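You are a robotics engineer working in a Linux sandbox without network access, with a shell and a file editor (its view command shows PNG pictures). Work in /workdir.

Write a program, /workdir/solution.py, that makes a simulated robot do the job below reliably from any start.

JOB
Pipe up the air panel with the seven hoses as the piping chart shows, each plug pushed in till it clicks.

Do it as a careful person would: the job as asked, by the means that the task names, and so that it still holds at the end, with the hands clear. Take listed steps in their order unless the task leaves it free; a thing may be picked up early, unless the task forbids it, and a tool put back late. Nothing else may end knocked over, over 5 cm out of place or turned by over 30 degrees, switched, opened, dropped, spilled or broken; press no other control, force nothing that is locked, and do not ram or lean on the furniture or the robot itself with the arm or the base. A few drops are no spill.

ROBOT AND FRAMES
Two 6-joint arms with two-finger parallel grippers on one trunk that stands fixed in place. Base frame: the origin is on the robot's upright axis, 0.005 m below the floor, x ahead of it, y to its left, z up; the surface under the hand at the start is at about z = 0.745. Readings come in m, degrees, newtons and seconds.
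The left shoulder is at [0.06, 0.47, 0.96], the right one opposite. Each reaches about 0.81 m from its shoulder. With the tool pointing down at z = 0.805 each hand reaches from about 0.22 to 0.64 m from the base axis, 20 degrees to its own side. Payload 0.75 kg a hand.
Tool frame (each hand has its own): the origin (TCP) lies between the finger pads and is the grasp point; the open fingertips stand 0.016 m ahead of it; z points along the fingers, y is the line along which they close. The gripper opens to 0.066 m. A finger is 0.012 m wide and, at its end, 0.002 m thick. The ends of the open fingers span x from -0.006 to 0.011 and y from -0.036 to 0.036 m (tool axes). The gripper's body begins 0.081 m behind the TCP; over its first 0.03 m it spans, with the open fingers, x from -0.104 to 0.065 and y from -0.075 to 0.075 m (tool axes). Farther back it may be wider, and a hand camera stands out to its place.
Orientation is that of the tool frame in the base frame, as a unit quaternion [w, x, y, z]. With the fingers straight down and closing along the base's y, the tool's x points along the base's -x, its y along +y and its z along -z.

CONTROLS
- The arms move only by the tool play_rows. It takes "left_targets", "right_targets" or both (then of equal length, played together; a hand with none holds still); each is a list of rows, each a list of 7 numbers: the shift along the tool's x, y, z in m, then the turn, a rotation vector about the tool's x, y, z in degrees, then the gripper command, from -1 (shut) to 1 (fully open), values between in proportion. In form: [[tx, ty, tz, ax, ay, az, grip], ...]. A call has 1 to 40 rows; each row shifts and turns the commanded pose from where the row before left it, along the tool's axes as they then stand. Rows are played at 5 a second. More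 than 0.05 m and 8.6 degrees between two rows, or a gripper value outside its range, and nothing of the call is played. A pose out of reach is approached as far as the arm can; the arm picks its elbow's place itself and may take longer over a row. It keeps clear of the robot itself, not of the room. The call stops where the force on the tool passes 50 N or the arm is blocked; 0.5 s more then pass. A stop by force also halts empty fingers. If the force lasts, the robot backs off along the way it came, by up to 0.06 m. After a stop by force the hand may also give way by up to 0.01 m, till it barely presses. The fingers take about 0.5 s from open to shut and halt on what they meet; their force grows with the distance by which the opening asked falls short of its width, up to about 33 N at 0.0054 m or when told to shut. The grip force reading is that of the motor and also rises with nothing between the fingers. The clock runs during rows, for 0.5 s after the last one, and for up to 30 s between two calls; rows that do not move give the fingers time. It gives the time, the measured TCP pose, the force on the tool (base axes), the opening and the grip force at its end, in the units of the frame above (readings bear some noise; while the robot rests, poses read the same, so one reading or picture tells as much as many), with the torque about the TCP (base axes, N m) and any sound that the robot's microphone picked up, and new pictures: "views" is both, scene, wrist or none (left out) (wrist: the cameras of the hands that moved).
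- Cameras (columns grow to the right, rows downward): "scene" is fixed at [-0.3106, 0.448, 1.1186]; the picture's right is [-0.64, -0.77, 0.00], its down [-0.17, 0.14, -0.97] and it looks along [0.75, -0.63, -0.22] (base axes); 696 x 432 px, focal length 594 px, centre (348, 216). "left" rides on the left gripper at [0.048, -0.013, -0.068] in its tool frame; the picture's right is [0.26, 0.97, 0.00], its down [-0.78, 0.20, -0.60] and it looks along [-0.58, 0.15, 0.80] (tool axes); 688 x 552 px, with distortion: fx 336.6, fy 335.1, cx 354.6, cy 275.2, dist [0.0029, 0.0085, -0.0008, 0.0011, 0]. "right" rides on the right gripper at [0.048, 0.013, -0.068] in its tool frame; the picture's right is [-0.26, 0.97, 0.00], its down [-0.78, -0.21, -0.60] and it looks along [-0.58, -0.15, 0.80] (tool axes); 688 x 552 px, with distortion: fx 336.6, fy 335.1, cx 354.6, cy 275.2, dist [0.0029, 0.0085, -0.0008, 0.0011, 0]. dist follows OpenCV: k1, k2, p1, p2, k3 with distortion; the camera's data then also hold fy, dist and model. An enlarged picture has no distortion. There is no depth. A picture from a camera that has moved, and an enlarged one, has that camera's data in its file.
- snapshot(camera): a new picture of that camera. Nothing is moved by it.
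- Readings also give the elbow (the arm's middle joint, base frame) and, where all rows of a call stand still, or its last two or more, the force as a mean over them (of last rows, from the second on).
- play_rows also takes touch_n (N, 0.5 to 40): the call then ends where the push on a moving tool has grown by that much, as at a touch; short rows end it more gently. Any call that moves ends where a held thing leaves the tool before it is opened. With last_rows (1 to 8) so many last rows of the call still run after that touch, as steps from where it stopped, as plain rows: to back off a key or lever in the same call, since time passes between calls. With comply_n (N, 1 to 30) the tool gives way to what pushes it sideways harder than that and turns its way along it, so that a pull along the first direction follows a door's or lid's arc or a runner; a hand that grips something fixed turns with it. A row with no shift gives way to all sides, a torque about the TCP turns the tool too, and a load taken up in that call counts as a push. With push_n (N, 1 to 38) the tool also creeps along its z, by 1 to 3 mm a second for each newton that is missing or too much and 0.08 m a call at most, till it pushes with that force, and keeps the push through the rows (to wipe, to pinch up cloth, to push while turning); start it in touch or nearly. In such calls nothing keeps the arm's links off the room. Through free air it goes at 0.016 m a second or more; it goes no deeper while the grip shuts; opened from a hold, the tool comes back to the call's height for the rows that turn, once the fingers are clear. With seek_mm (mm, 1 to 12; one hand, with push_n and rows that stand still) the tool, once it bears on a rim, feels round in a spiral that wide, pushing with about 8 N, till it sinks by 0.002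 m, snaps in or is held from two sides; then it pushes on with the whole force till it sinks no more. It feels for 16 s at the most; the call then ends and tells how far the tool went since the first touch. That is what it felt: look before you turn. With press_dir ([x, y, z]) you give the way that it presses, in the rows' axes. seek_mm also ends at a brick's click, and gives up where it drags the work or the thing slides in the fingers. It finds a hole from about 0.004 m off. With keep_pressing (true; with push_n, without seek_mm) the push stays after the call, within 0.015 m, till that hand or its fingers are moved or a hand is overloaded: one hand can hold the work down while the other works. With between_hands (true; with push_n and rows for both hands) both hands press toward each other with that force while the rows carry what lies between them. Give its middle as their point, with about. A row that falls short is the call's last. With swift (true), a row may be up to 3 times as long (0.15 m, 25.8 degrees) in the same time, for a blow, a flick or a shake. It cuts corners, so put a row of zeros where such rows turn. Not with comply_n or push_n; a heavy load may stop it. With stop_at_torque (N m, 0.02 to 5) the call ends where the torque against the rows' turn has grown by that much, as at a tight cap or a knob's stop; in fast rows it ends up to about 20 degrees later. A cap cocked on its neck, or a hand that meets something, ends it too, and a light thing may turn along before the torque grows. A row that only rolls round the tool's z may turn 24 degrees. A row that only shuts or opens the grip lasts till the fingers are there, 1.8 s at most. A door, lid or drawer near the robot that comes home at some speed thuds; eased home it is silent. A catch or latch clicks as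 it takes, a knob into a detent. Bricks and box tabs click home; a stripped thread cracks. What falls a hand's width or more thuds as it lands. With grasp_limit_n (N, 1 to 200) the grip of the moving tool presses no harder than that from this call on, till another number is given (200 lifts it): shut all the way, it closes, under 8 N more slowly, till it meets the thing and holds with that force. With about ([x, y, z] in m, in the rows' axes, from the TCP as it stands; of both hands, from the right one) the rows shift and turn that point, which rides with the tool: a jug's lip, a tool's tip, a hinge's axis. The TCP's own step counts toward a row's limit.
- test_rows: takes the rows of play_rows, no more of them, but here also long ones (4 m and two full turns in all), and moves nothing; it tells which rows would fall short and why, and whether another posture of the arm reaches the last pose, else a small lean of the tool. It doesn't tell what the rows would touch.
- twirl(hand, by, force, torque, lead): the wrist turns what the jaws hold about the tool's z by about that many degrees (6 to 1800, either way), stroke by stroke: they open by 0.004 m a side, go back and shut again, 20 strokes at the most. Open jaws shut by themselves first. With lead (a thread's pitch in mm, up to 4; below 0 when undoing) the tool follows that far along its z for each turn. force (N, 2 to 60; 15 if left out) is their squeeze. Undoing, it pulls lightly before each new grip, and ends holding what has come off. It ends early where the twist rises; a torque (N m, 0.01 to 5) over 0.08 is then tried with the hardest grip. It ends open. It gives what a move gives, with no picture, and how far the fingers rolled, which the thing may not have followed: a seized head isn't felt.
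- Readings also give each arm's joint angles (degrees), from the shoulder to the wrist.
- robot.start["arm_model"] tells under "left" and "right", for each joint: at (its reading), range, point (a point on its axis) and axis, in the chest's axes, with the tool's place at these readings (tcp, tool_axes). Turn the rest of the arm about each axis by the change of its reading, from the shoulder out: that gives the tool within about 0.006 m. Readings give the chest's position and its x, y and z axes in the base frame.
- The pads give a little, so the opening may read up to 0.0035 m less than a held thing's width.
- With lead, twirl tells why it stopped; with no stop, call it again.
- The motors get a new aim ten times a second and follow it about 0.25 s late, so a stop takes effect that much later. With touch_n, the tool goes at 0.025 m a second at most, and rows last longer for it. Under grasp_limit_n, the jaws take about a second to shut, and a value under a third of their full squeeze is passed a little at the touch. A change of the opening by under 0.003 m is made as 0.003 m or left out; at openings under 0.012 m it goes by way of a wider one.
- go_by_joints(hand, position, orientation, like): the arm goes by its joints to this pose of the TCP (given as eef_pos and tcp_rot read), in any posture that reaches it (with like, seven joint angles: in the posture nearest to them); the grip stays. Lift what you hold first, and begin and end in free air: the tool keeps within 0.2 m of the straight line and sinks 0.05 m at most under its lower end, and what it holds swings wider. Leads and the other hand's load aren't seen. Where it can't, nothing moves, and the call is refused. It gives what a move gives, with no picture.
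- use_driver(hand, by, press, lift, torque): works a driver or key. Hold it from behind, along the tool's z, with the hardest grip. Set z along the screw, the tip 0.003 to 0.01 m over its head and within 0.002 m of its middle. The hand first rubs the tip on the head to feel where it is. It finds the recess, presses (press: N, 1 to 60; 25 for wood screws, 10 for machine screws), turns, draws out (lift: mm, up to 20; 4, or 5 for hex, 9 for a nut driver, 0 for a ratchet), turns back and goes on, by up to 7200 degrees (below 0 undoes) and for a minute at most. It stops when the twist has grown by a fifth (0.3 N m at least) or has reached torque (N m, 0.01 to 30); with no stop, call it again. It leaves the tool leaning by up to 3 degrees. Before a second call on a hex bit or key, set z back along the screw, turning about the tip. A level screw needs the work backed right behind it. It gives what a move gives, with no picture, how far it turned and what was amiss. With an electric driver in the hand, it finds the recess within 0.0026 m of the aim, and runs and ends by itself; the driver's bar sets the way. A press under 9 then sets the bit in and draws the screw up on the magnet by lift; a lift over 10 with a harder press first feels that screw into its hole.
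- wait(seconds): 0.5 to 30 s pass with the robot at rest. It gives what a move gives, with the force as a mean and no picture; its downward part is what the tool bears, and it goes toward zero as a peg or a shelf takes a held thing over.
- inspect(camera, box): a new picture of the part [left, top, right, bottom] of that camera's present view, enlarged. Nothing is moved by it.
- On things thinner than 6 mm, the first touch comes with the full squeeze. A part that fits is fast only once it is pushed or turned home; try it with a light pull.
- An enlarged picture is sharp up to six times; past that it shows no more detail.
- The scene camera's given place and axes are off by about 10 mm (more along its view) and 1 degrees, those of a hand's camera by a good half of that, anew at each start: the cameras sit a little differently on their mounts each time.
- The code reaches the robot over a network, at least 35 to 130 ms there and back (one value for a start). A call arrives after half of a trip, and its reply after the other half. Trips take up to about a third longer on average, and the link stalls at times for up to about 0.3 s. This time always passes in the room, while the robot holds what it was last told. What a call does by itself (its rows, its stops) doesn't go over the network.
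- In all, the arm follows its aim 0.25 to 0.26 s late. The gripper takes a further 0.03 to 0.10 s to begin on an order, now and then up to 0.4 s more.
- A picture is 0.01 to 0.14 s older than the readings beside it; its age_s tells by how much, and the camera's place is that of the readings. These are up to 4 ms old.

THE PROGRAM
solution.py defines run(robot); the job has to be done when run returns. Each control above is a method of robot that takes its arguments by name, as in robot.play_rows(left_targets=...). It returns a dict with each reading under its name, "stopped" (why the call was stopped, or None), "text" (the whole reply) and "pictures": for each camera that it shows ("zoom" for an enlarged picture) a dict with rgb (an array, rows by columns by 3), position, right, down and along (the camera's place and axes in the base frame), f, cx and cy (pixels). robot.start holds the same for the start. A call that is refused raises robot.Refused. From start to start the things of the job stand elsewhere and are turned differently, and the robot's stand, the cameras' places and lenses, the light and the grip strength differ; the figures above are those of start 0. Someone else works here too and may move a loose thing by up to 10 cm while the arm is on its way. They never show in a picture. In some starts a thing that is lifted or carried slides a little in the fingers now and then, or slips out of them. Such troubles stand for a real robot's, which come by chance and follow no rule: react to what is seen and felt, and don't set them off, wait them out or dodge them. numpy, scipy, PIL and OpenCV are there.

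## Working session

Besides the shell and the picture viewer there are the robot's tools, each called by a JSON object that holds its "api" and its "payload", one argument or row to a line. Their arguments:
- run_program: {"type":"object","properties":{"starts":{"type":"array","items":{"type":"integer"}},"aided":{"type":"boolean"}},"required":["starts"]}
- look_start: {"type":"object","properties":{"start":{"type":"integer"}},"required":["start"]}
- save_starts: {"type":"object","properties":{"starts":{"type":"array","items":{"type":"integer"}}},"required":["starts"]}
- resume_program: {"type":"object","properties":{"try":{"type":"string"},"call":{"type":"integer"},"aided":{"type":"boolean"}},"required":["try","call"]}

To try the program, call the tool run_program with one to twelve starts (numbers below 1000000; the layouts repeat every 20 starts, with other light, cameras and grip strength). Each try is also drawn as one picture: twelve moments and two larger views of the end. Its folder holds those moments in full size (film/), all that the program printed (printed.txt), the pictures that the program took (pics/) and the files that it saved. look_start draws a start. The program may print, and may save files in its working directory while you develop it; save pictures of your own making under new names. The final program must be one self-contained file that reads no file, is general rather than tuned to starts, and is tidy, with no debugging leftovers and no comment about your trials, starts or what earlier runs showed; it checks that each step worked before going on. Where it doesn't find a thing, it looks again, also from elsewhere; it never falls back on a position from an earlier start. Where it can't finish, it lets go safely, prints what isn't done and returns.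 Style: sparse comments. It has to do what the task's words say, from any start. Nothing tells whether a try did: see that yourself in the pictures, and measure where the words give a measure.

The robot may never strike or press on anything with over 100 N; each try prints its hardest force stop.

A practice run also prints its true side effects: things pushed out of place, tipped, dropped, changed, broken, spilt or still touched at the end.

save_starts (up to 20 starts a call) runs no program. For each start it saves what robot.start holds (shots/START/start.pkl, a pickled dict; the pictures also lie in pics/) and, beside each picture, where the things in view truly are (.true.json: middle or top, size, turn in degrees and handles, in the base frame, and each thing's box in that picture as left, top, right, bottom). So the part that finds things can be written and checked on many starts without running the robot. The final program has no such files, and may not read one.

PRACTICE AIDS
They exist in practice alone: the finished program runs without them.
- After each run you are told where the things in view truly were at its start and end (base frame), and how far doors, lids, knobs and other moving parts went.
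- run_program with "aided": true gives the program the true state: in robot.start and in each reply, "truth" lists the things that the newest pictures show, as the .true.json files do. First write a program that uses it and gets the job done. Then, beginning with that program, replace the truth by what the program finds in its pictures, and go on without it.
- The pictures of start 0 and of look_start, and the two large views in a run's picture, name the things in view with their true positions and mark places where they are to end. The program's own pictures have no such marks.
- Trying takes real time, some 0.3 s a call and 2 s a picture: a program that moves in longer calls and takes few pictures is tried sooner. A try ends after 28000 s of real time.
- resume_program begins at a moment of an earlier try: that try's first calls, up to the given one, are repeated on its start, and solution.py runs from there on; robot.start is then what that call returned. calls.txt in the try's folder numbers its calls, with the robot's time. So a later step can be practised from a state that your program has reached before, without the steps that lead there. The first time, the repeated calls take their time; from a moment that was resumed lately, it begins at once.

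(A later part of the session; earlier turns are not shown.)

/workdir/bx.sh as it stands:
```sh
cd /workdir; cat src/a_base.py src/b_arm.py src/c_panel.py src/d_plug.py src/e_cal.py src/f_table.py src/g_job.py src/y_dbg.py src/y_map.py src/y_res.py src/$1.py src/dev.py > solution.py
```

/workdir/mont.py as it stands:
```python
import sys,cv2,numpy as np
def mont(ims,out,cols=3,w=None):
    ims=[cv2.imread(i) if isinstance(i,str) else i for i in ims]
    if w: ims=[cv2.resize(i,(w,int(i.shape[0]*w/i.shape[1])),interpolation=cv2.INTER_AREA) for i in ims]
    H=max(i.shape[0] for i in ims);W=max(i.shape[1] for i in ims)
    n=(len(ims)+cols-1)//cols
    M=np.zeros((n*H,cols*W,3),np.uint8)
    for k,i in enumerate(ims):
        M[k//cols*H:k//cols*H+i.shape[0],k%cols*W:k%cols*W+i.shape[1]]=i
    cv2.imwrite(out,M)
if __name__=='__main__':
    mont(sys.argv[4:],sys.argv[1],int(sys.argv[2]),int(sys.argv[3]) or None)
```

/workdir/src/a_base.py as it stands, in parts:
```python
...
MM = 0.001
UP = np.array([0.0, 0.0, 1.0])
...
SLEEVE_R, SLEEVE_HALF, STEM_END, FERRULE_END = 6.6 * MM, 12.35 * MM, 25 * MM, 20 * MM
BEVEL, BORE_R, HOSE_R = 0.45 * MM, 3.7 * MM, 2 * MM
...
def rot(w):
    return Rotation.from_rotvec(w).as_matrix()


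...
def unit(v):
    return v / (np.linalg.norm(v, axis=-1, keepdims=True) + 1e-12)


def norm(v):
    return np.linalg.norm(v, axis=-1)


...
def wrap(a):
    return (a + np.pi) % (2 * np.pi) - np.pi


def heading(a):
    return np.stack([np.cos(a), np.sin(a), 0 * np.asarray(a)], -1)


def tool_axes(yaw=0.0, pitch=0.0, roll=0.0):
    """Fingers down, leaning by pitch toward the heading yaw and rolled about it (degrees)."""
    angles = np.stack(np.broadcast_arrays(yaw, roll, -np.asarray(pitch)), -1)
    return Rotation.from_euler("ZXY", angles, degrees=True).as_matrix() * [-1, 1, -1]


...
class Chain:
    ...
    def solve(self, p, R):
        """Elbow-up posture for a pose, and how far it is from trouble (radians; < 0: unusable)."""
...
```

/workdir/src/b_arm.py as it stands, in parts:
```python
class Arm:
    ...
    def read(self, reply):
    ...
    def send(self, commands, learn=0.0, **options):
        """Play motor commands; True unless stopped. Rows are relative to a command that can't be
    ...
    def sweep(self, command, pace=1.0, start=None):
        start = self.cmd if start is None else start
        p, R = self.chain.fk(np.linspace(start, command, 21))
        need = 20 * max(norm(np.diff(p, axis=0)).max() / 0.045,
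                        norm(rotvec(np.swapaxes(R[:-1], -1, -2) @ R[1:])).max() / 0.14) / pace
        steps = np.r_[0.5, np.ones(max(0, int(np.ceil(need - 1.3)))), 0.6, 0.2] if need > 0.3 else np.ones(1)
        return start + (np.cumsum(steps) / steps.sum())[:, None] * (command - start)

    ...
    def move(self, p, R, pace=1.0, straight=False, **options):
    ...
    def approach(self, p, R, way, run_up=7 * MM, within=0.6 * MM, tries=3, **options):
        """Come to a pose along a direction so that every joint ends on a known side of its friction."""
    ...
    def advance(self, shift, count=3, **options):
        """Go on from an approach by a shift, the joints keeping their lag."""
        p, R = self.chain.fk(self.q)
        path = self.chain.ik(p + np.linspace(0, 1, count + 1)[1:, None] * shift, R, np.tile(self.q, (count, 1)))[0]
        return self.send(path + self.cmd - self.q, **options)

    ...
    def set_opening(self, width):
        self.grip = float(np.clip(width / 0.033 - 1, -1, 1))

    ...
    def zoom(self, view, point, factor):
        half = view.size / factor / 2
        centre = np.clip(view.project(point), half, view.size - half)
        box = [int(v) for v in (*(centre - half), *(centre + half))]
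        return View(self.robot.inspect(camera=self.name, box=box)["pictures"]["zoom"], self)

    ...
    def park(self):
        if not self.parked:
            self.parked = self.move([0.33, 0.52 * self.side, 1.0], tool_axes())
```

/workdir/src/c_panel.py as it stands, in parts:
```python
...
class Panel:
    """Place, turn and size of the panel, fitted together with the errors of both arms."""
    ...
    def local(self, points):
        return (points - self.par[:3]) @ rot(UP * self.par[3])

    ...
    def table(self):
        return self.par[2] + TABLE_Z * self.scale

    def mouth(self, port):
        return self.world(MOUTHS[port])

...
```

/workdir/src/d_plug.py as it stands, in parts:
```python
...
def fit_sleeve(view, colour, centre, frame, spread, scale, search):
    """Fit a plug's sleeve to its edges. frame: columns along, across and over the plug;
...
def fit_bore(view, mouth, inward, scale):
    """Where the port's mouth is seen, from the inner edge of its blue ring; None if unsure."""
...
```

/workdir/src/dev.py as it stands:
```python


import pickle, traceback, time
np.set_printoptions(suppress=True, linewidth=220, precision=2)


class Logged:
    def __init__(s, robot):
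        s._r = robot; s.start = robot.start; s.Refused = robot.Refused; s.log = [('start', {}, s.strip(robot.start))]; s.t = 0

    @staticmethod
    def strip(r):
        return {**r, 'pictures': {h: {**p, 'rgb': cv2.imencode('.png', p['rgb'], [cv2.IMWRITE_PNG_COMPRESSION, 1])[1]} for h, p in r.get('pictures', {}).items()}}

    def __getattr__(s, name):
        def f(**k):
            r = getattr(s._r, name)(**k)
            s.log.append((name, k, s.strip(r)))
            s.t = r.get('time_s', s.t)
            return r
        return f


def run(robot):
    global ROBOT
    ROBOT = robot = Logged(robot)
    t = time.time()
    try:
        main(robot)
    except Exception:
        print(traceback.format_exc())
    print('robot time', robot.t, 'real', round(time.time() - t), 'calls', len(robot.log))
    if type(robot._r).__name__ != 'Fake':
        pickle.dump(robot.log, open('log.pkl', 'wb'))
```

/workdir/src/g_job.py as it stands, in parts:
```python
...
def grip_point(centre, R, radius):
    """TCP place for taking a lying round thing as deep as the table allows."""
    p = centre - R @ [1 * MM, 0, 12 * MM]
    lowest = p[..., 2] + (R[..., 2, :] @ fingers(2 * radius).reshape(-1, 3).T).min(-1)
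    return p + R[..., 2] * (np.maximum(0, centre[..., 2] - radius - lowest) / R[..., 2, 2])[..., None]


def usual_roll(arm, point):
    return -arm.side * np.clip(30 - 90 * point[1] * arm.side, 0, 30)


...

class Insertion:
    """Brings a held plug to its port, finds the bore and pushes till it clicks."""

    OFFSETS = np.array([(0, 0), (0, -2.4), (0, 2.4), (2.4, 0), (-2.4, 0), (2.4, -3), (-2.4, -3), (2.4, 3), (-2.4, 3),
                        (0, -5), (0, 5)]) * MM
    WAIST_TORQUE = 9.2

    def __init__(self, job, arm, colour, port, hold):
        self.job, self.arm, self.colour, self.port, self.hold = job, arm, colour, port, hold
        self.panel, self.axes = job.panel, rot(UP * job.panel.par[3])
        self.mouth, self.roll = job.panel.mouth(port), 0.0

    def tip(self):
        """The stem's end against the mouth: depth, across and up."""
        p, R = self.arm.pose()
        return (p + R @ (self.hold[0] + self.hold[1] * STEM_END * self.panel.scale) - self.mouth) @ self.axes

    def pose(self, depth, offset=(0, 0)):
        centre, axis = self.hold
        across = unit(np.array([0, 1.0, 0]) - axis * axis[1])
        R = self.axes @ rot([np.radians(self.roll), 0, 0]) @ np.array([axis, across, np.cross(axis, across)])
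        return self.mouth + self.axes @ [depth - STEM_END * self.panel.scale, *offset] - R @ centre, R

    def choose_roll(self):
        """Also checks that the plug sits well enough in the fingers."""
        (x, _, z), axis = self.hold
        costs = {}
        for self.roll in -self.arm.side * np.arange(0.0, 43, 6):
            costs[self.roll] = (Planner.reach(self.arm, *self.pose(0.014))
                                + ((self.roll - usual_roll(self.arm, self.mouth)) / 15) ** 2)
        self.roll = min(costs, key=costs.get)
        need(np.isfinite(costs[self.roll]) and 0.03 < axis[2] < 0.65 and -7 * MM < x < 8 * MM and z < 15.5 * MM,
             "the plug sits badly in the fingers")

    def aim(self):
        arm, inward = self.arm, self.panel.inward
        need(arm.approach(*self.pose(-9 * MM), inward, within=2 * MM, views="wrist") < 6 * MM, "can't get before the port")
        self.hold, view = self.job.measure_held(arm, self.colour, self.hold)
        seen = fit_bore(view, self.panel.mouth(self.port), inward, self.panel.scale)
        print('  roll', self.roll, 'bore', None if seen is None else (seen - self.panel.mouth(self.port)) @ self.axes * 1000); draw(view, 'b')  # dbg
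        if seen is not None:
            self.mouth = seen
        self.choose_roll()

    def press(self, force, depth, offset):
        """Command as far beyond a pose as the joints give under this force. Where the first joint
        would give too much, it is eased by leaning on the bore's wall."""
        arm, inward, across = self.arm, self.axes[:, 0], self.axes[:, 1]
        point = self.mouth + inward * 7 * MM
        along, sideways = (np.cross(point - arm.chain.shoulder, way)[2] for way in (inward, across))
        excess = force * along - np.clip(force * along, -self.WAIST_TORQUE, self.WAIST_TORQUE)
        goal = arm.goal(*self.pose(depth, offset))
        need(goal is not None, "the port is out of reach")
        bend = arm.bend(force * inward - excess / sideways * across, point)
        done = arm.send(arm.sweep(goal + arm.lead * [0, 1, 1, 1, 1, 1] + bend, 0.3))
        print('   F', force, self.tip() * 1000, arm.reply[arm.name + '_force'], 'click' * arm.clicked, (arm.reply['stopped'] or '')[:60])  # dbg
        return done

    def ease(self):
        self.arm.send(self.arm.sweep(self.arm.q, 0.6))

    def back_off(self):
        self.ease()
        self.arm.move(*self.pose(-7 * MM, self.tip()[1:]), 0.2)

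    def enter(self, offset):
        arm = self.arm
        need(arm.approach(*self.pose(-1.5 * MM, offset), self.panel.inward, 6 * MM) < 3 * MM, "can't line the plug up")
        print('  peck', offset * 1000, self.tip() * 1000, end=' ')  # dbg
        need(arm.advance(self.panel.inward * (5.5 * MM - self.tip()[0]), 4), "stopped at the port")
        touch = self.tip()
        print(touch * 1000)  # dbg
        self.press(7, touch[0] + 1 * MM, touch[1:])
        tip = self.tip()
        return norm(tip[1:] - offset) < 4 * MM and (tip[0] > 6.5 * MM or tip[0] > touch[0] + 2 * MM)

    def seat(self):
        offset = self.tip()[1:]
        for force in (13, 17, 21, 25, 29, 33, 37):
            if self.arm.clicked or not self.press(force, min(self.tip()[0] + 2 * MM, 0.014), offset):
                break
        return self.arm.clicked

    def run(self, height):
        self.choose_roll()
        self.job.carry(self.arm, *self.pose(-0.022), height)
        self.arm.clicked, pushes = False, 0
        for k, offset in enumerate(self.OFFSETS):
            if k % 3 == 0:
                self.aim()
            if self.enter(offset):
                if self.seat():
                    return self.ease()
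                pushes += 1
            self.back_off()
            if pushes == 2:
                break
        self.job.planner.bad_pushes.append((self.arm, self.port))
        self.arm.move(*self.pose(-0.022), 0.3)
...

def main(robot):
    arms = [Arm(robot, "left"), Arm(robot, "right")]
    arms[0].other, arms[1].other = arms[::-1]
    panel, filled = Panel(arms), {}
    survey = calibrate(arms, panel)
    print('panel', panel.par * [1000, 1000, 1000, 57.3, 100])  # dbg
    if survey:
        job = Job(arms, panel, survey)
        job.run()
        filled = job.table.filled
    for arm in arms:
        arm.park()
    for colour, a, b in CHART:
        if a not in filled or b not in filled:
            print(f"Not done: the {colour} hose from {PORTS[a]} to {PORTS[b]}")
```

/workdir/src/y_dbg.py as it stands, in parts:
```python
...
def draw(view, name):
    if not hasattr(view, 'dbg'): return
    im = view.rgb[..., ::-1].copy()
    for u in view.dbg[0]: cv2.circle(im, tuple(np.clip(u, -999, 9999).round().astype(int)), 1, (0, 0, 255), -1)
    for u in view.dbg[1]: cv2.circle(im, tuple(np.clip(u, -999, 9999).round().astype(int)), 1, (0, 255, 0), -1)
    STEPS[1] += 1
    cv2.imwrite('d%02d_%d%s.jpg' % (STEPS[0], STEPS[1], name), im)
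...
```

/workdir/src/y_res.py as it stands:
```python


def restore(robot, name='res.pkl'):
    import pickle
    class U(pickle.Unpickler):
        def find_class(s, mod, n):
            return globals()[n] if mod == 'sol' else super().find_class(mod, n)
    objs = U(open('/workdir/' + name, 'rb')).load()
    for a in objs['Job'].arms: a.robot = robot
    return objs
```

View /tmp/m.png

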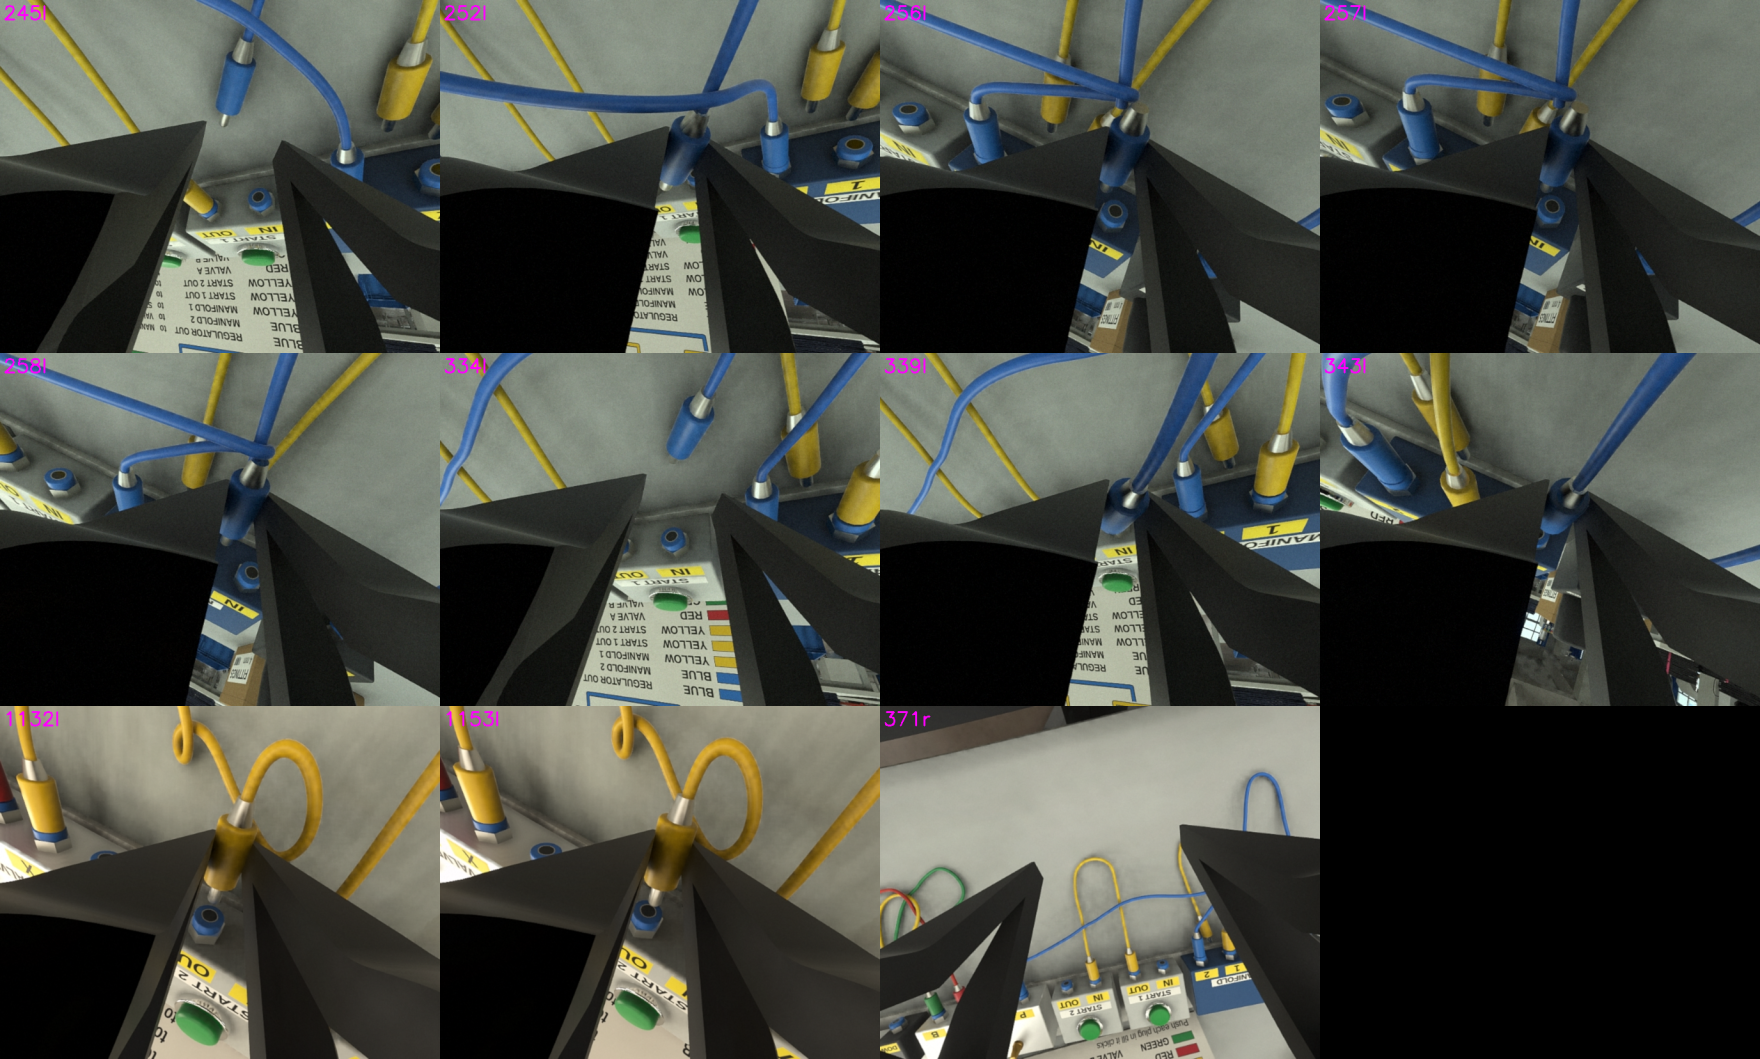

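```bash
cd /workdir && python - <<'E'
import cv2,glob
from mont import mont
ims=[cv2.imread(glob.glob(f'shots/{s}/pics/*scene.png')[0])[120:420] for s in (1,2,4,6,7,8,10,12,14,15,17,19)]
mont(ims,'/tmp/m.png',3,560)
E
```

```text
(no output)
```

View /tmp/m.png

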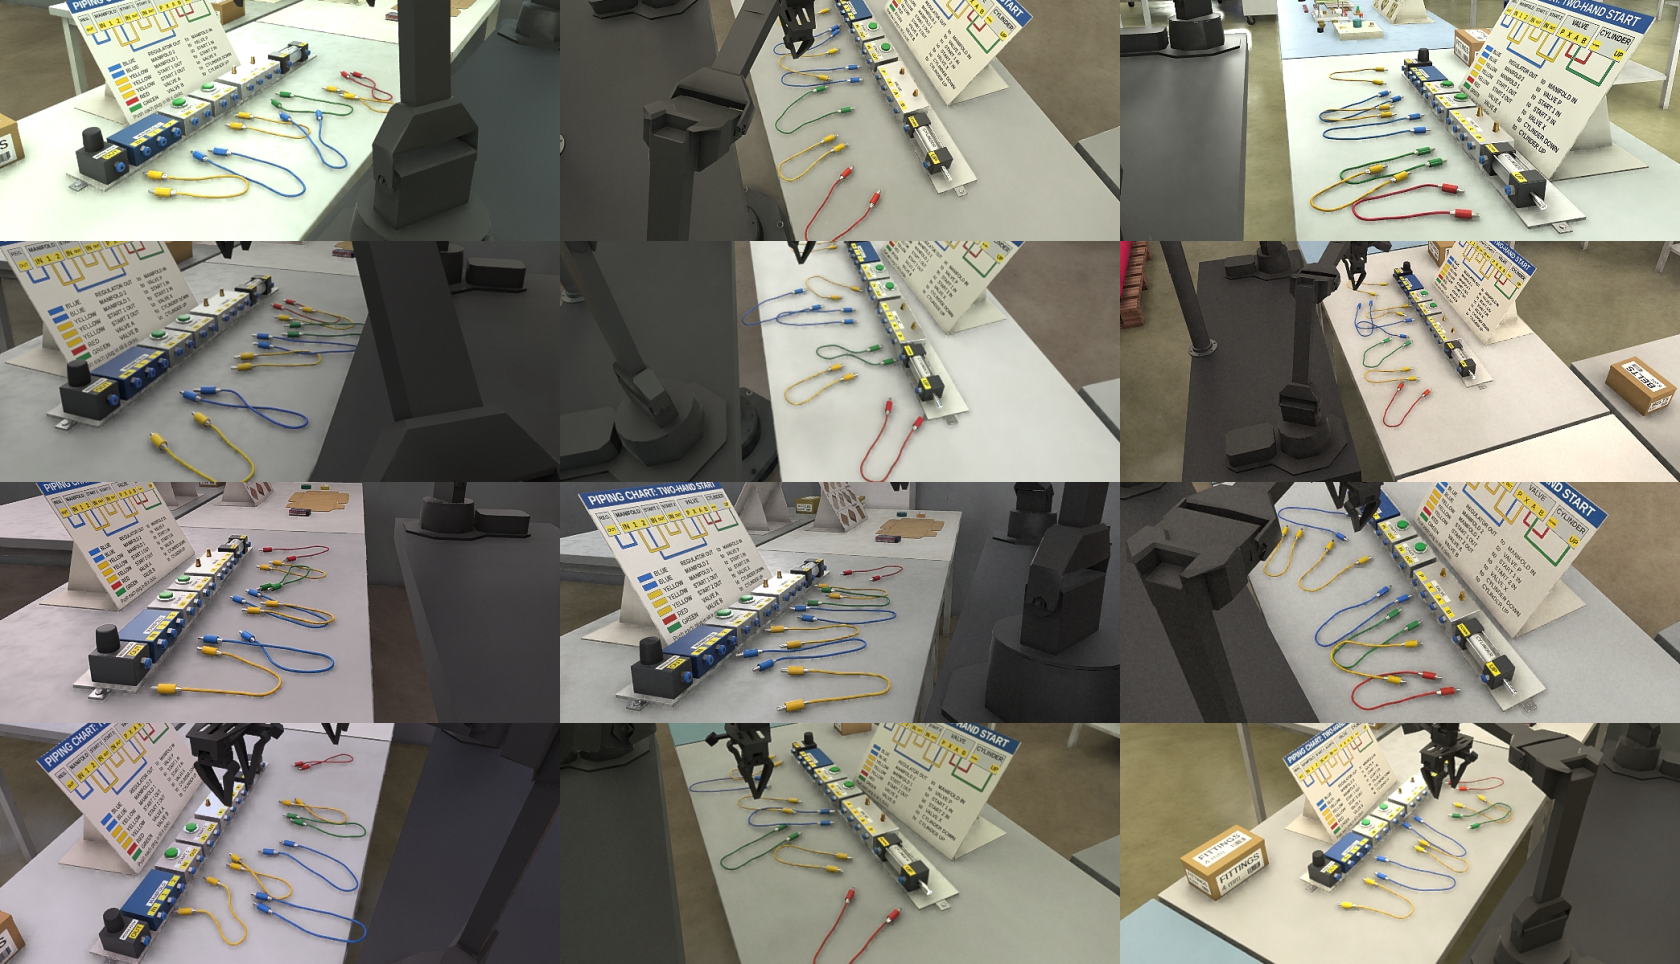

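```bash
cd /workdir && cp -r src src_v1 && python - <<'E'
s=open('src/g_job.py').read()
i=s.index('class Insertion:'); j=s.index('def main(robot):')
ins='''

class Insertion:
    """Brings a held plug to its port, finds the bore and pushes till it clicks.
    hold is the plug's middle and axis in tool axes."""

    AIMS = np.array([(0, 0.5), (0, 1.6), (1.6, 1), (-1.6, 1), (0, -1), (0, 3.2)]) * MM
    WIGGLE = [(0, 1), (0, 3.5), (-3, 1.5), (0, -1.5), (3, 1.5), (0, 5)]
    WAIST_TORQUE = 9.2

    def __init__(self, hand, colour, port, hold):
        self.hand, self.arm, self.panel = hand, hand.arm, hand.panel
        self.colour, self.port, self.hold = colour, port, hold
        self.axes, self.mouth = rot(UP * self.panel.yaw), self.panel.mouth(port)
        self.arm.clicked, self.roll = False, 0.0
        self.choose_roll()

    def tip(self):
        """The stem's end against the mouth: depth, across and up."""
        p, R = self.arm.pose()
        return (p + R @ (self.hold[0] + self.hold[1] * STEM_END * self.panel.scale) - self.mouth) @ self.axes

    def pose(self, depth, offset=(0, 0)):
        centre, axis = self.hold
        across = unit(np.array([0, 1.0, 0]) - axis * axis[1])
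        R = self.axes @ rot([np.radians(self.roll), 0, 0]) @ np.array([axis, across, np.cross(axis, across)])
        return self.mouth + self.axes @ [depth - STEM_END * self.panel.scale, *offset] - R @ centre, R

    def choose_roll(self):
        costs = {}
        for self.roll in -self.arm.side * np.arange(0.0, 43, 6):
            costs[self.roll] = (reach_cost(self.arm, *self.pose(0.014))
                                + ((self.roll - usual_roll(self.arm, self.mouth)) / 15) ** 2)
        self.roll = min(costs, key=costs.get)
        need(np.isfinite(costs[self.roll]) and 0 < self.hold[1][2] < 0.65, "the plug sits askew in the fingers")

    def aim(self):
        arm, inward = self.arm, self.panel.inward
        need(arm.approach(*self.pose(-9 * MM), inward, within=2 * MM, views="wrist") < 6 * MM, "can't get before the port")
        self.hold, view = self.hand.measure_held(self.colour, self.hold)
        seen = fit_bore(view, self.panel.mouth(self.port), inward, self.panel.scale)
        note('  roll', self.roll, 'bore', None if seen is None else (seen - self.panel.mouth(self.port)) @ self.axes * 1000); draw(view, 'b')  # dbg
        if seen is not None:
            self.mouth = seen
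        self.choose_roll()

    def press(self, force, depth, offset):
        """Command as far beyond a pose as the joints give under this force (port axes). Where the
        first joint would give too much, it is eased by leaning on the bore's wall."""
        arm, point = self.arm, self.mouth + 4 * MM * self.panel.inward
        levers = np.cross(point - arm.chain.shoulder, self.axes.T)[:, 2]
        excess = levers @ force - np.clip(levers @ force, -self.WAIST_TORQUE, self.WAIST_TORQUE)
        bend = arm.bend(self.axes @ (force - np.array([0, excess / levers[1], 0])), point)
        goal = arm.goal(*self.pose(depth, offset))
        done = goal is not None and arm.send(arm.sweep(goal + arm.lead * [0, 1, 1, 1, 1, 1] + bend, 0.35))
        note('   F', force[0], self.tip() * 1000, force[1:], round(excess, 1), arm.reply[arm.name + '_force'], 'click' * arm.clicked, (arm.reply['stopped'] or '')[25:80])  # dbg
        return done

    def ease(self):
        self.arm.send(self.arm.sweep(self.arm.q, 0.6))

    def try_bore(self, aim):
        arm = self.arm
        need(arm.approach(*self.pose(-1.5 * MM, aim), self.panel.inward, 6 * MM, tries=4) < 3 * MM, "can't line the plug up")
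        note('  peck', aim * 1000, self.tip() * 1000, end=' ')  # dbg
        need(arm.advance(self.panel.inward * (5 * MM - self.tip()[0]), 4), "stopped at the port")
        touch = self.tip()
        note(touch * 1000)  # dbg
        need(self.press([7, 0, 1], touch[0] + 1 * MM, touch[1:]), "stopped at the port")
        return self.tip()[0] > 3.4 * MM and norm(self.tip()[1:]) < 4 * MM

    def enter(self):
        self.hand.carry(*self.pose(-0.022), CARRY)
        for k, aim in enumerate(self.AIMS):
            if k % 2 == 0:
                self.aim()
            if self.try_bore(aim):
                return
            self.ease()
            need(self.arm.move(*self.pose(-7 * MM, self.tip()[1:]), 0.2), "lost the plug at the port")
        raise Trouble("the plug doesn't find the bore")

    def push(self, most):
        """Push ever harder, wiggling so that the stem can't bind, till it clicks or the fingers slide."""
        offset = self.tip()[1:]
        for force, wiggle in zip([11, 14, *range(16, most)], itertools.cycle(self.WIGGLE)):
            depth = self.tip()[0]
            if self.arm.clicked or depth > 0.018 or not self.press([force, *wiggle], min(depth + 2 * MM, 0.014), offset):
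                break
        self.ease()
'''
open('src/i_ins.py','w').write(ins)
E
cat > src/h_hand.py <<'E'


CARRY, DRAG = 0.085, 0.034


class Trouble(Exception):
    """A step has not worked; the hand is to let go and the table to be looked at again."""


def need(ok, what):
    if not ok:
        raise Trouble(what)


class Hand:
    """What one arm does with plugs and hoses."""

    def __init__(self, arm, panel):
        self.arm, self.panel = arm, panel

    def go_over(self, p, R):
        arm = self.arm
        arm.other.park()
        arm.set_opening(0.03)
        need(arm.move(p - 0.1 * R[:, 2] + 0.025 * UP, R), "can't get there")
        need(arm.move(p + 0.048 * UP, R, 0.7, views="wrist"), "can't get over it")
        return arm.view()

    def measure_loose(self, plug, R):
        """Look closely at a lying plug: its middle and its heading."""
        view = self.arm.zoom(self.go_over(grip_point(plug.centre, R, SLEEVE_R), R), plug.centre, 3)
        centre, axis, quality = fit_sleeve(view, plug.colour, plug.centre, rot(UP * plug.angle),
                                           np.array([0.005, 0.005, 0.003, 0.03, 0.15]), self.panel.scale, 5 * MM)
        note('  loose', (centre - plug.centre) * 1000, 'turn', round(np.degrees(wrap(np.arctan2(axis[1], axis[0]) - plug.angle)), 1), 'tilt', round(axis[2] * 57, 1), 'q', round(quality, 2)); draw(view, 'a')  # dbg
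        need(quality > 0.5 and norm((centre - plug.centre)[:2]) < 9 * MM, "the plug isn't where it was")
        return centre, np.arctan2(axis[1], axis[0])

    def close(self, least, most):
        self.arm.set_opening(0)
        need(self.arm.send([self.arm.cmd]), "stopped while gripping")
        note('  width', self.arm.opening, self.arm.reply[self.arm.name + '_grasp_force'])  # dbg
        need(least <= self.arm.opening < most, "the fingers don't hold the right thing")

    def seize(self, point, R, radius, opening):
        arm, p = self.arm, grip_point(point, R, radius)
        arm.set_opening(opening)
        need(arm.approach(p + 0.012 * UP, R, -UP, within=1 * MM) < 3 * MM, "can't come down on it")
        need(arm.advance(p - arm.pose()[0] - UP * (0.5 if radius > HOSE_R else 2.5) * MM), "something is in the way")
        note('  down', (arm.pose()[0] - p) * 1000, end=' ')  # dbg
        self.close(2 * radius - 4.5 * MM, 2 * radius + 1.5 * MM)

    def measure_held(self, colour, hold):
        """Where the plug sits in the fingers: its middle and axis in tool axes, and the picture used."""
        arm = self.arm
        p, R = arm.pose()
        centre, axis = p + R @ hold[0], R @ hold[1]
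        view = arm.zoom(arm.view(), centre + 6 * MM * axis, 3)
        frame = np.array([axis, R[:, 1], np.cross(axis, R[:, 1])]).T
        for search in (4 * MM, 9 * MM):
            c, a, quality = fit_sleeve(view, colour, centre, frame, np.array([0.004, 0.0002, 0.002, 0.08, 0.005]),
                                       self.panel.scale, search)
            if quality > 0.5:
                break
        hold = R.T @ (c - p), R.T @ a
        note('  hold', hold[0] * 1000, 'pitch', np.degrees(np.arctan2(hold[1][2], -hold[1][0])).round(1), 'q', round(quality, 2), arm.opening); draw(view, 'h')  # dbg
        need(quality > 0.4 and arm.opening > 9 * MM, "the plug isn't seen in the fingers")
        need(-9 * MM < hold[0][0] < 8 * MM and hold[0][2] < 15.5 * MM, "the plug has slid in the fingers")
        return hold, view

    def carry(self, p, R, height):
        """Take what is held over to a pose, so high above the table, and let it down there."""
        arm, level = self.arm, self.panel.table + height
        here, axes = arm.pose()
        if here[2] < level - 5 * MM:
            need(arm.move(np.r_[here[:2], level], axes, 0.4), "stopped while lifting")
        need(arm.move(np.r_[p[:2], level], R, 0.45, straight=True), "stopped on the way")
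        need(arm.move(p, R, 0.3), "stopped while lowering")

    def let_go(self):
        arm = self.arm
        arm.set_opening(max(0.013, arm.opening + 9 * MM) if arm.grip == -1 else arm.opening)
        arm.send([arm.cmd, arm.cmd])
        p, R = arm.pose()
        arm.move(p + max(0.03, self.panel.table + 0.09 - p[2]) * unit(UP - R[:, 2]), R, 0.5)

    def shift(self, move):
        """Take a hose or its plug to another place on the table."""
        point = move.point
        if move.plug:
            point = point + self.measure_loose(move.plug, move.R)[0] - move.plug.centre
        else:
            self.go_over(grip_point(point, move.R, move.radius), move.R)
        self.seize(point, move.R, move.radius, 2 * move.radius + 8.5 * MM)
        self.carry(grip_point(move.target, move.turned, move.radius) + 3 * MM * UP, move.turned, move.height)
        self.let_go()

    def connect(self, plug, port, pitch, roll, opening):
        """Put a plug into a port; True if it clicked."""
        arm = self.arm
        centre, angle = self.measure_loose(plug, tool_axes(np.degrees(plug.angle), pitch, roll))
        R = tool_axes(np.degrees(angle), pitch, roll)
        self.seize(centre, R, SLEEVE_R * self.panel.scale, opening)
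        p, R = arm.pose()
        hold = R.T @ (centre - p) * [1, 0, 1], unit(R.T @ heading(angle) * [1, 0, 1])
        try:
            need(arm.move(np.r_[p[:2], self.panel.table + CARRY], R, 0.4, views="wrist"), "stopped while lifting")
            insertion = Insertion(self, plug.colour, port, self.measure_held(plug.colour, hold)[0])
            insertion.enter()
        except Trouble:
            if arm.opening > 9 * MM:
                here, axes = arm.pose()
                arm.move(here - max(0, self.panel.local(here)[0] + 0.07) * self.panel.inward, axes, 0.3)
                self.carry(p + 3 * MM * UP, R, CARRY)
            raise
        insertion.push(28)
        self.let_go()
        return arm.clicked

    def press_home(self, colour, port):
        """Push a plug that sits short in its port with the fingers behind its sleeve; True if it clicked."""
        arm, panel = self.arm, self.panel
        axis = unit(np.array([-1, 0, 0.39]))
        insertion = Insertion(self, colour, port, (np.array([-3.3, 0, 12.2]) * MM + SLEEVE_HALF * panel.scale * axis, axis))
        centre = insertion.mouth + (8 * MM - STEM_END * panel.scale) * panel.inward
        view = arm.zoom(self.go_over(*insertion.pose(0.02, (0, -0.01))), centre, 3)
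        seen, _, quality = fit_sleeve(view, colour, centre, insertion.axes, np.array([0.004, 0.002, 0.001, 0.02, 0.02]),
                                      panel.scale, 5 * MM)
        depth, *offset = (seen - centre) @ insertion.axes + [8 * MM, 0, 0]
        note('  sits', depth * 1000, np.array(offset) * 1000, round(quality, 2), insertion.roll); draw(view, 's')  # dbg
        need(quality > 0.4, "the plug isn't seen in its port")
        arm.set_opening(0.02)
        need(arm.move(*insertion.pose(depth - 6 * MM, (offset[0], 0.02)), 0.4), "can't get over the plug")
        need(arm.approach(*insertion.pose(depth - 2 * MM, offset), panel.inward, 5 * MM) < 2.5 * MM, "can't get behind the sleeve")
        self.close(3.5 * MM, 2 * SLEEVE_R + 1.5 * MM)
        insertion.push(36)
        self.let_go()
        return arm.clicked
E
cat > src/z_e1.py <<'E'


def reach_cost(arm, p, R):
    room = arm.chain.solve(p, R)[1]
    return np.where(room > 0.06, (np.maximum(0, 0.35 - room) / 0.25) ** 2, np.inf)
note = print
Panel.yaw = property(lambda s: s.par[3])
def main(robot):
    o = restore(robot); I = o['Insertion']; arm = I.arm
    H = I.hand = Hand(arm, I.panel)
    I.press([12, 0, 0], .008, I.tip()[1:]); I.ease(); H.let_go()
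    print(H.press_home('green', 11))
E
cat src/a_base.py src/b_arm.py src/c_panel.py src/d_plug.py src/e_cal.py src/f_table.py src/g_job.py src/h_hand.py src/i_ins.py src/y_dbg.py src/y_map.py src/y_res.py src/z_e1.py src/dev.py > solution.py
```

```text
(no output)
```

{"api": "resume_program", "payload": {
  "try": "016_start5",
  "call": 196
}}

```text
start 5: the program ran to its end; ended at 372 s after 19 calls; force stops 0; side effects: none; picture: runs/019_start5/film.png
truly, at the start (base frame, m): blue hose middle [0.405, 0.012, 0.737]; blue plug middle [0.525, 0.051, 0.74], turned -80.0 degrees; blue plug middle [0.509, 0.025, 0.74], turned -68.0 degrees; blue hose middle [0.392, 0.293, 0.736]; blue plug middle [0.51, 0.286, 0.74], turned -105.0 degrees; blue plug middle [0.498, 0.239, 0.74], turned -105.0 degrees; yellow hose middle [0.268, 0.24, 0.737]; yellow plug middle [0.298, 0.336, 0.74], turned -56.0 degrees; yellow plug middle [0.381, 0.24, 0.74], turned -72.0 degrees; yellow hose middle [0.448, -0.17, 0.737]; yellow plug middle [0.521, -0.136, 0.74], turned -86.0 degrees; yellow plug middle [0.549, -0.161, 0.74], turned -76.0 degrees; yellow hose middle [0.324, 0.161, 0.737]; yellow plug middle [0.411, 0.176, 0.74], turned -103.0 degrees; yellow plug middle [0.411, 0.1, 0.74], turned -116.0 degrees; red hose middle [0.393, -0.305, 0.737]
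truly, at the end (base frame, m): blue hose middle [0.423, -0.03, 0.738]; blue plug middle [0.516, 0.049, 0.74], turned -61.0 degrees; blue plug middle [0.514, 0.029, 0.74], turned -47.0 degrees; blue hose middle [0.392, 0.293, 0.736]; blue plug middle [0.51, 0.286, 0.74], turned -105.0 degrees; blue plug middle [0.498, 0.239, 0.74], turned -105.0 degrees; yellow hose middle [0.268, 0.24, 0.737]; yellow plug middle [0.298, 0.336, 0.74], turned -56.0 degrees; yellow plug middle [0.381, 0.24, 0.74], turned -72.0 degrees; yellow hose middle [0.448, -0.17, 0.737]; yellow plug middle [0.521, -0.136, 0.74], turned -86.0 degrees; yellow plug middle [0.549, -0.161, 0.74], turned -76.0 degrees; yellow hose middle [0.423, 0.087, 0.747]; yellow plug middle [0.422, 0.184, 0.74], turned -23.0 degrees; yellow plug middle [0.537, 0.106, 0.764], turned -86.0 degrees; red hose middle [0.393, -0.305, 0.737]
   F 12 [ 7.77 -0.64  0.1 ] [0, 0] 0.0 [-14.1, -1.7, -1.1]  
  sits 7.50647658342699 [0.94 1.36] 0.95 18.0
  width 0.0063 21.0
   F 11 [7.55 1.35 0.41] [0, 1] 0.0 [-14.5, -2.5, 0.3]  
   F 14 [8.93 1.73 1.53] [0, 3.5] 0.0 [-17.6, -2.8, -1.0]  
   F 16 [10.32  1.45  1.46] [-3, 1.5] 0.0 [-19.5, -0.1, 0.8]  
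   F 17 [12.04  1.17  0.12] [0, -1.5] 0.0 [-22.6, -2.0, 2.5] click 
True
robot time 372.4 real 26 calls 20
```

```bash
cd /workdir && ls src runs | tr '\n' ' ' && wc -l src/h_hand.py src/i_ins.py && ls runs/019_start5 runs/016_start5/log.pkl states
```

```text
runs: 003_start0 004_start0 004_start10 004_start13 004_start3 005_start0 006_start0 007_start0 008_start0 009_start0 010_start0 011_start0 012_start1 012_start2 012_start4 012_start5 013_start0 013_start10 013_start11 013_start3 013_start6 013_start7 013_start8 013_start9 014_start0 015_start0 016_start0 016_start3 016_start5 016_start9 017_start5 018_start5 019_start5  src: a_base.py b_arm.py c_panel.py d_plug.py dev.py e_cal.py f_table.py g_job.py h_hand.py i_ins.py y_cal.py y_dbg.py y_map.py y_pick.py y_res.py z_e1.py z_exp6.py z_exp7.py z_exp8.py   137 src/h_hand.py
   90 src/i_ins.py
  227 total
runs/016_start5/log.pkl

runs/019_start5:
calls.txt
d00_1s.jpg
film
film.png
log.pkl
pics
printed.txt
solution.py

states:
0.pkl
1.pkl
10.pkl
11.pkl
2.pkl
3.pkl
4.pkl
5.pkl
6.pkl
7.pkl
8.pkl
9.pkl
```

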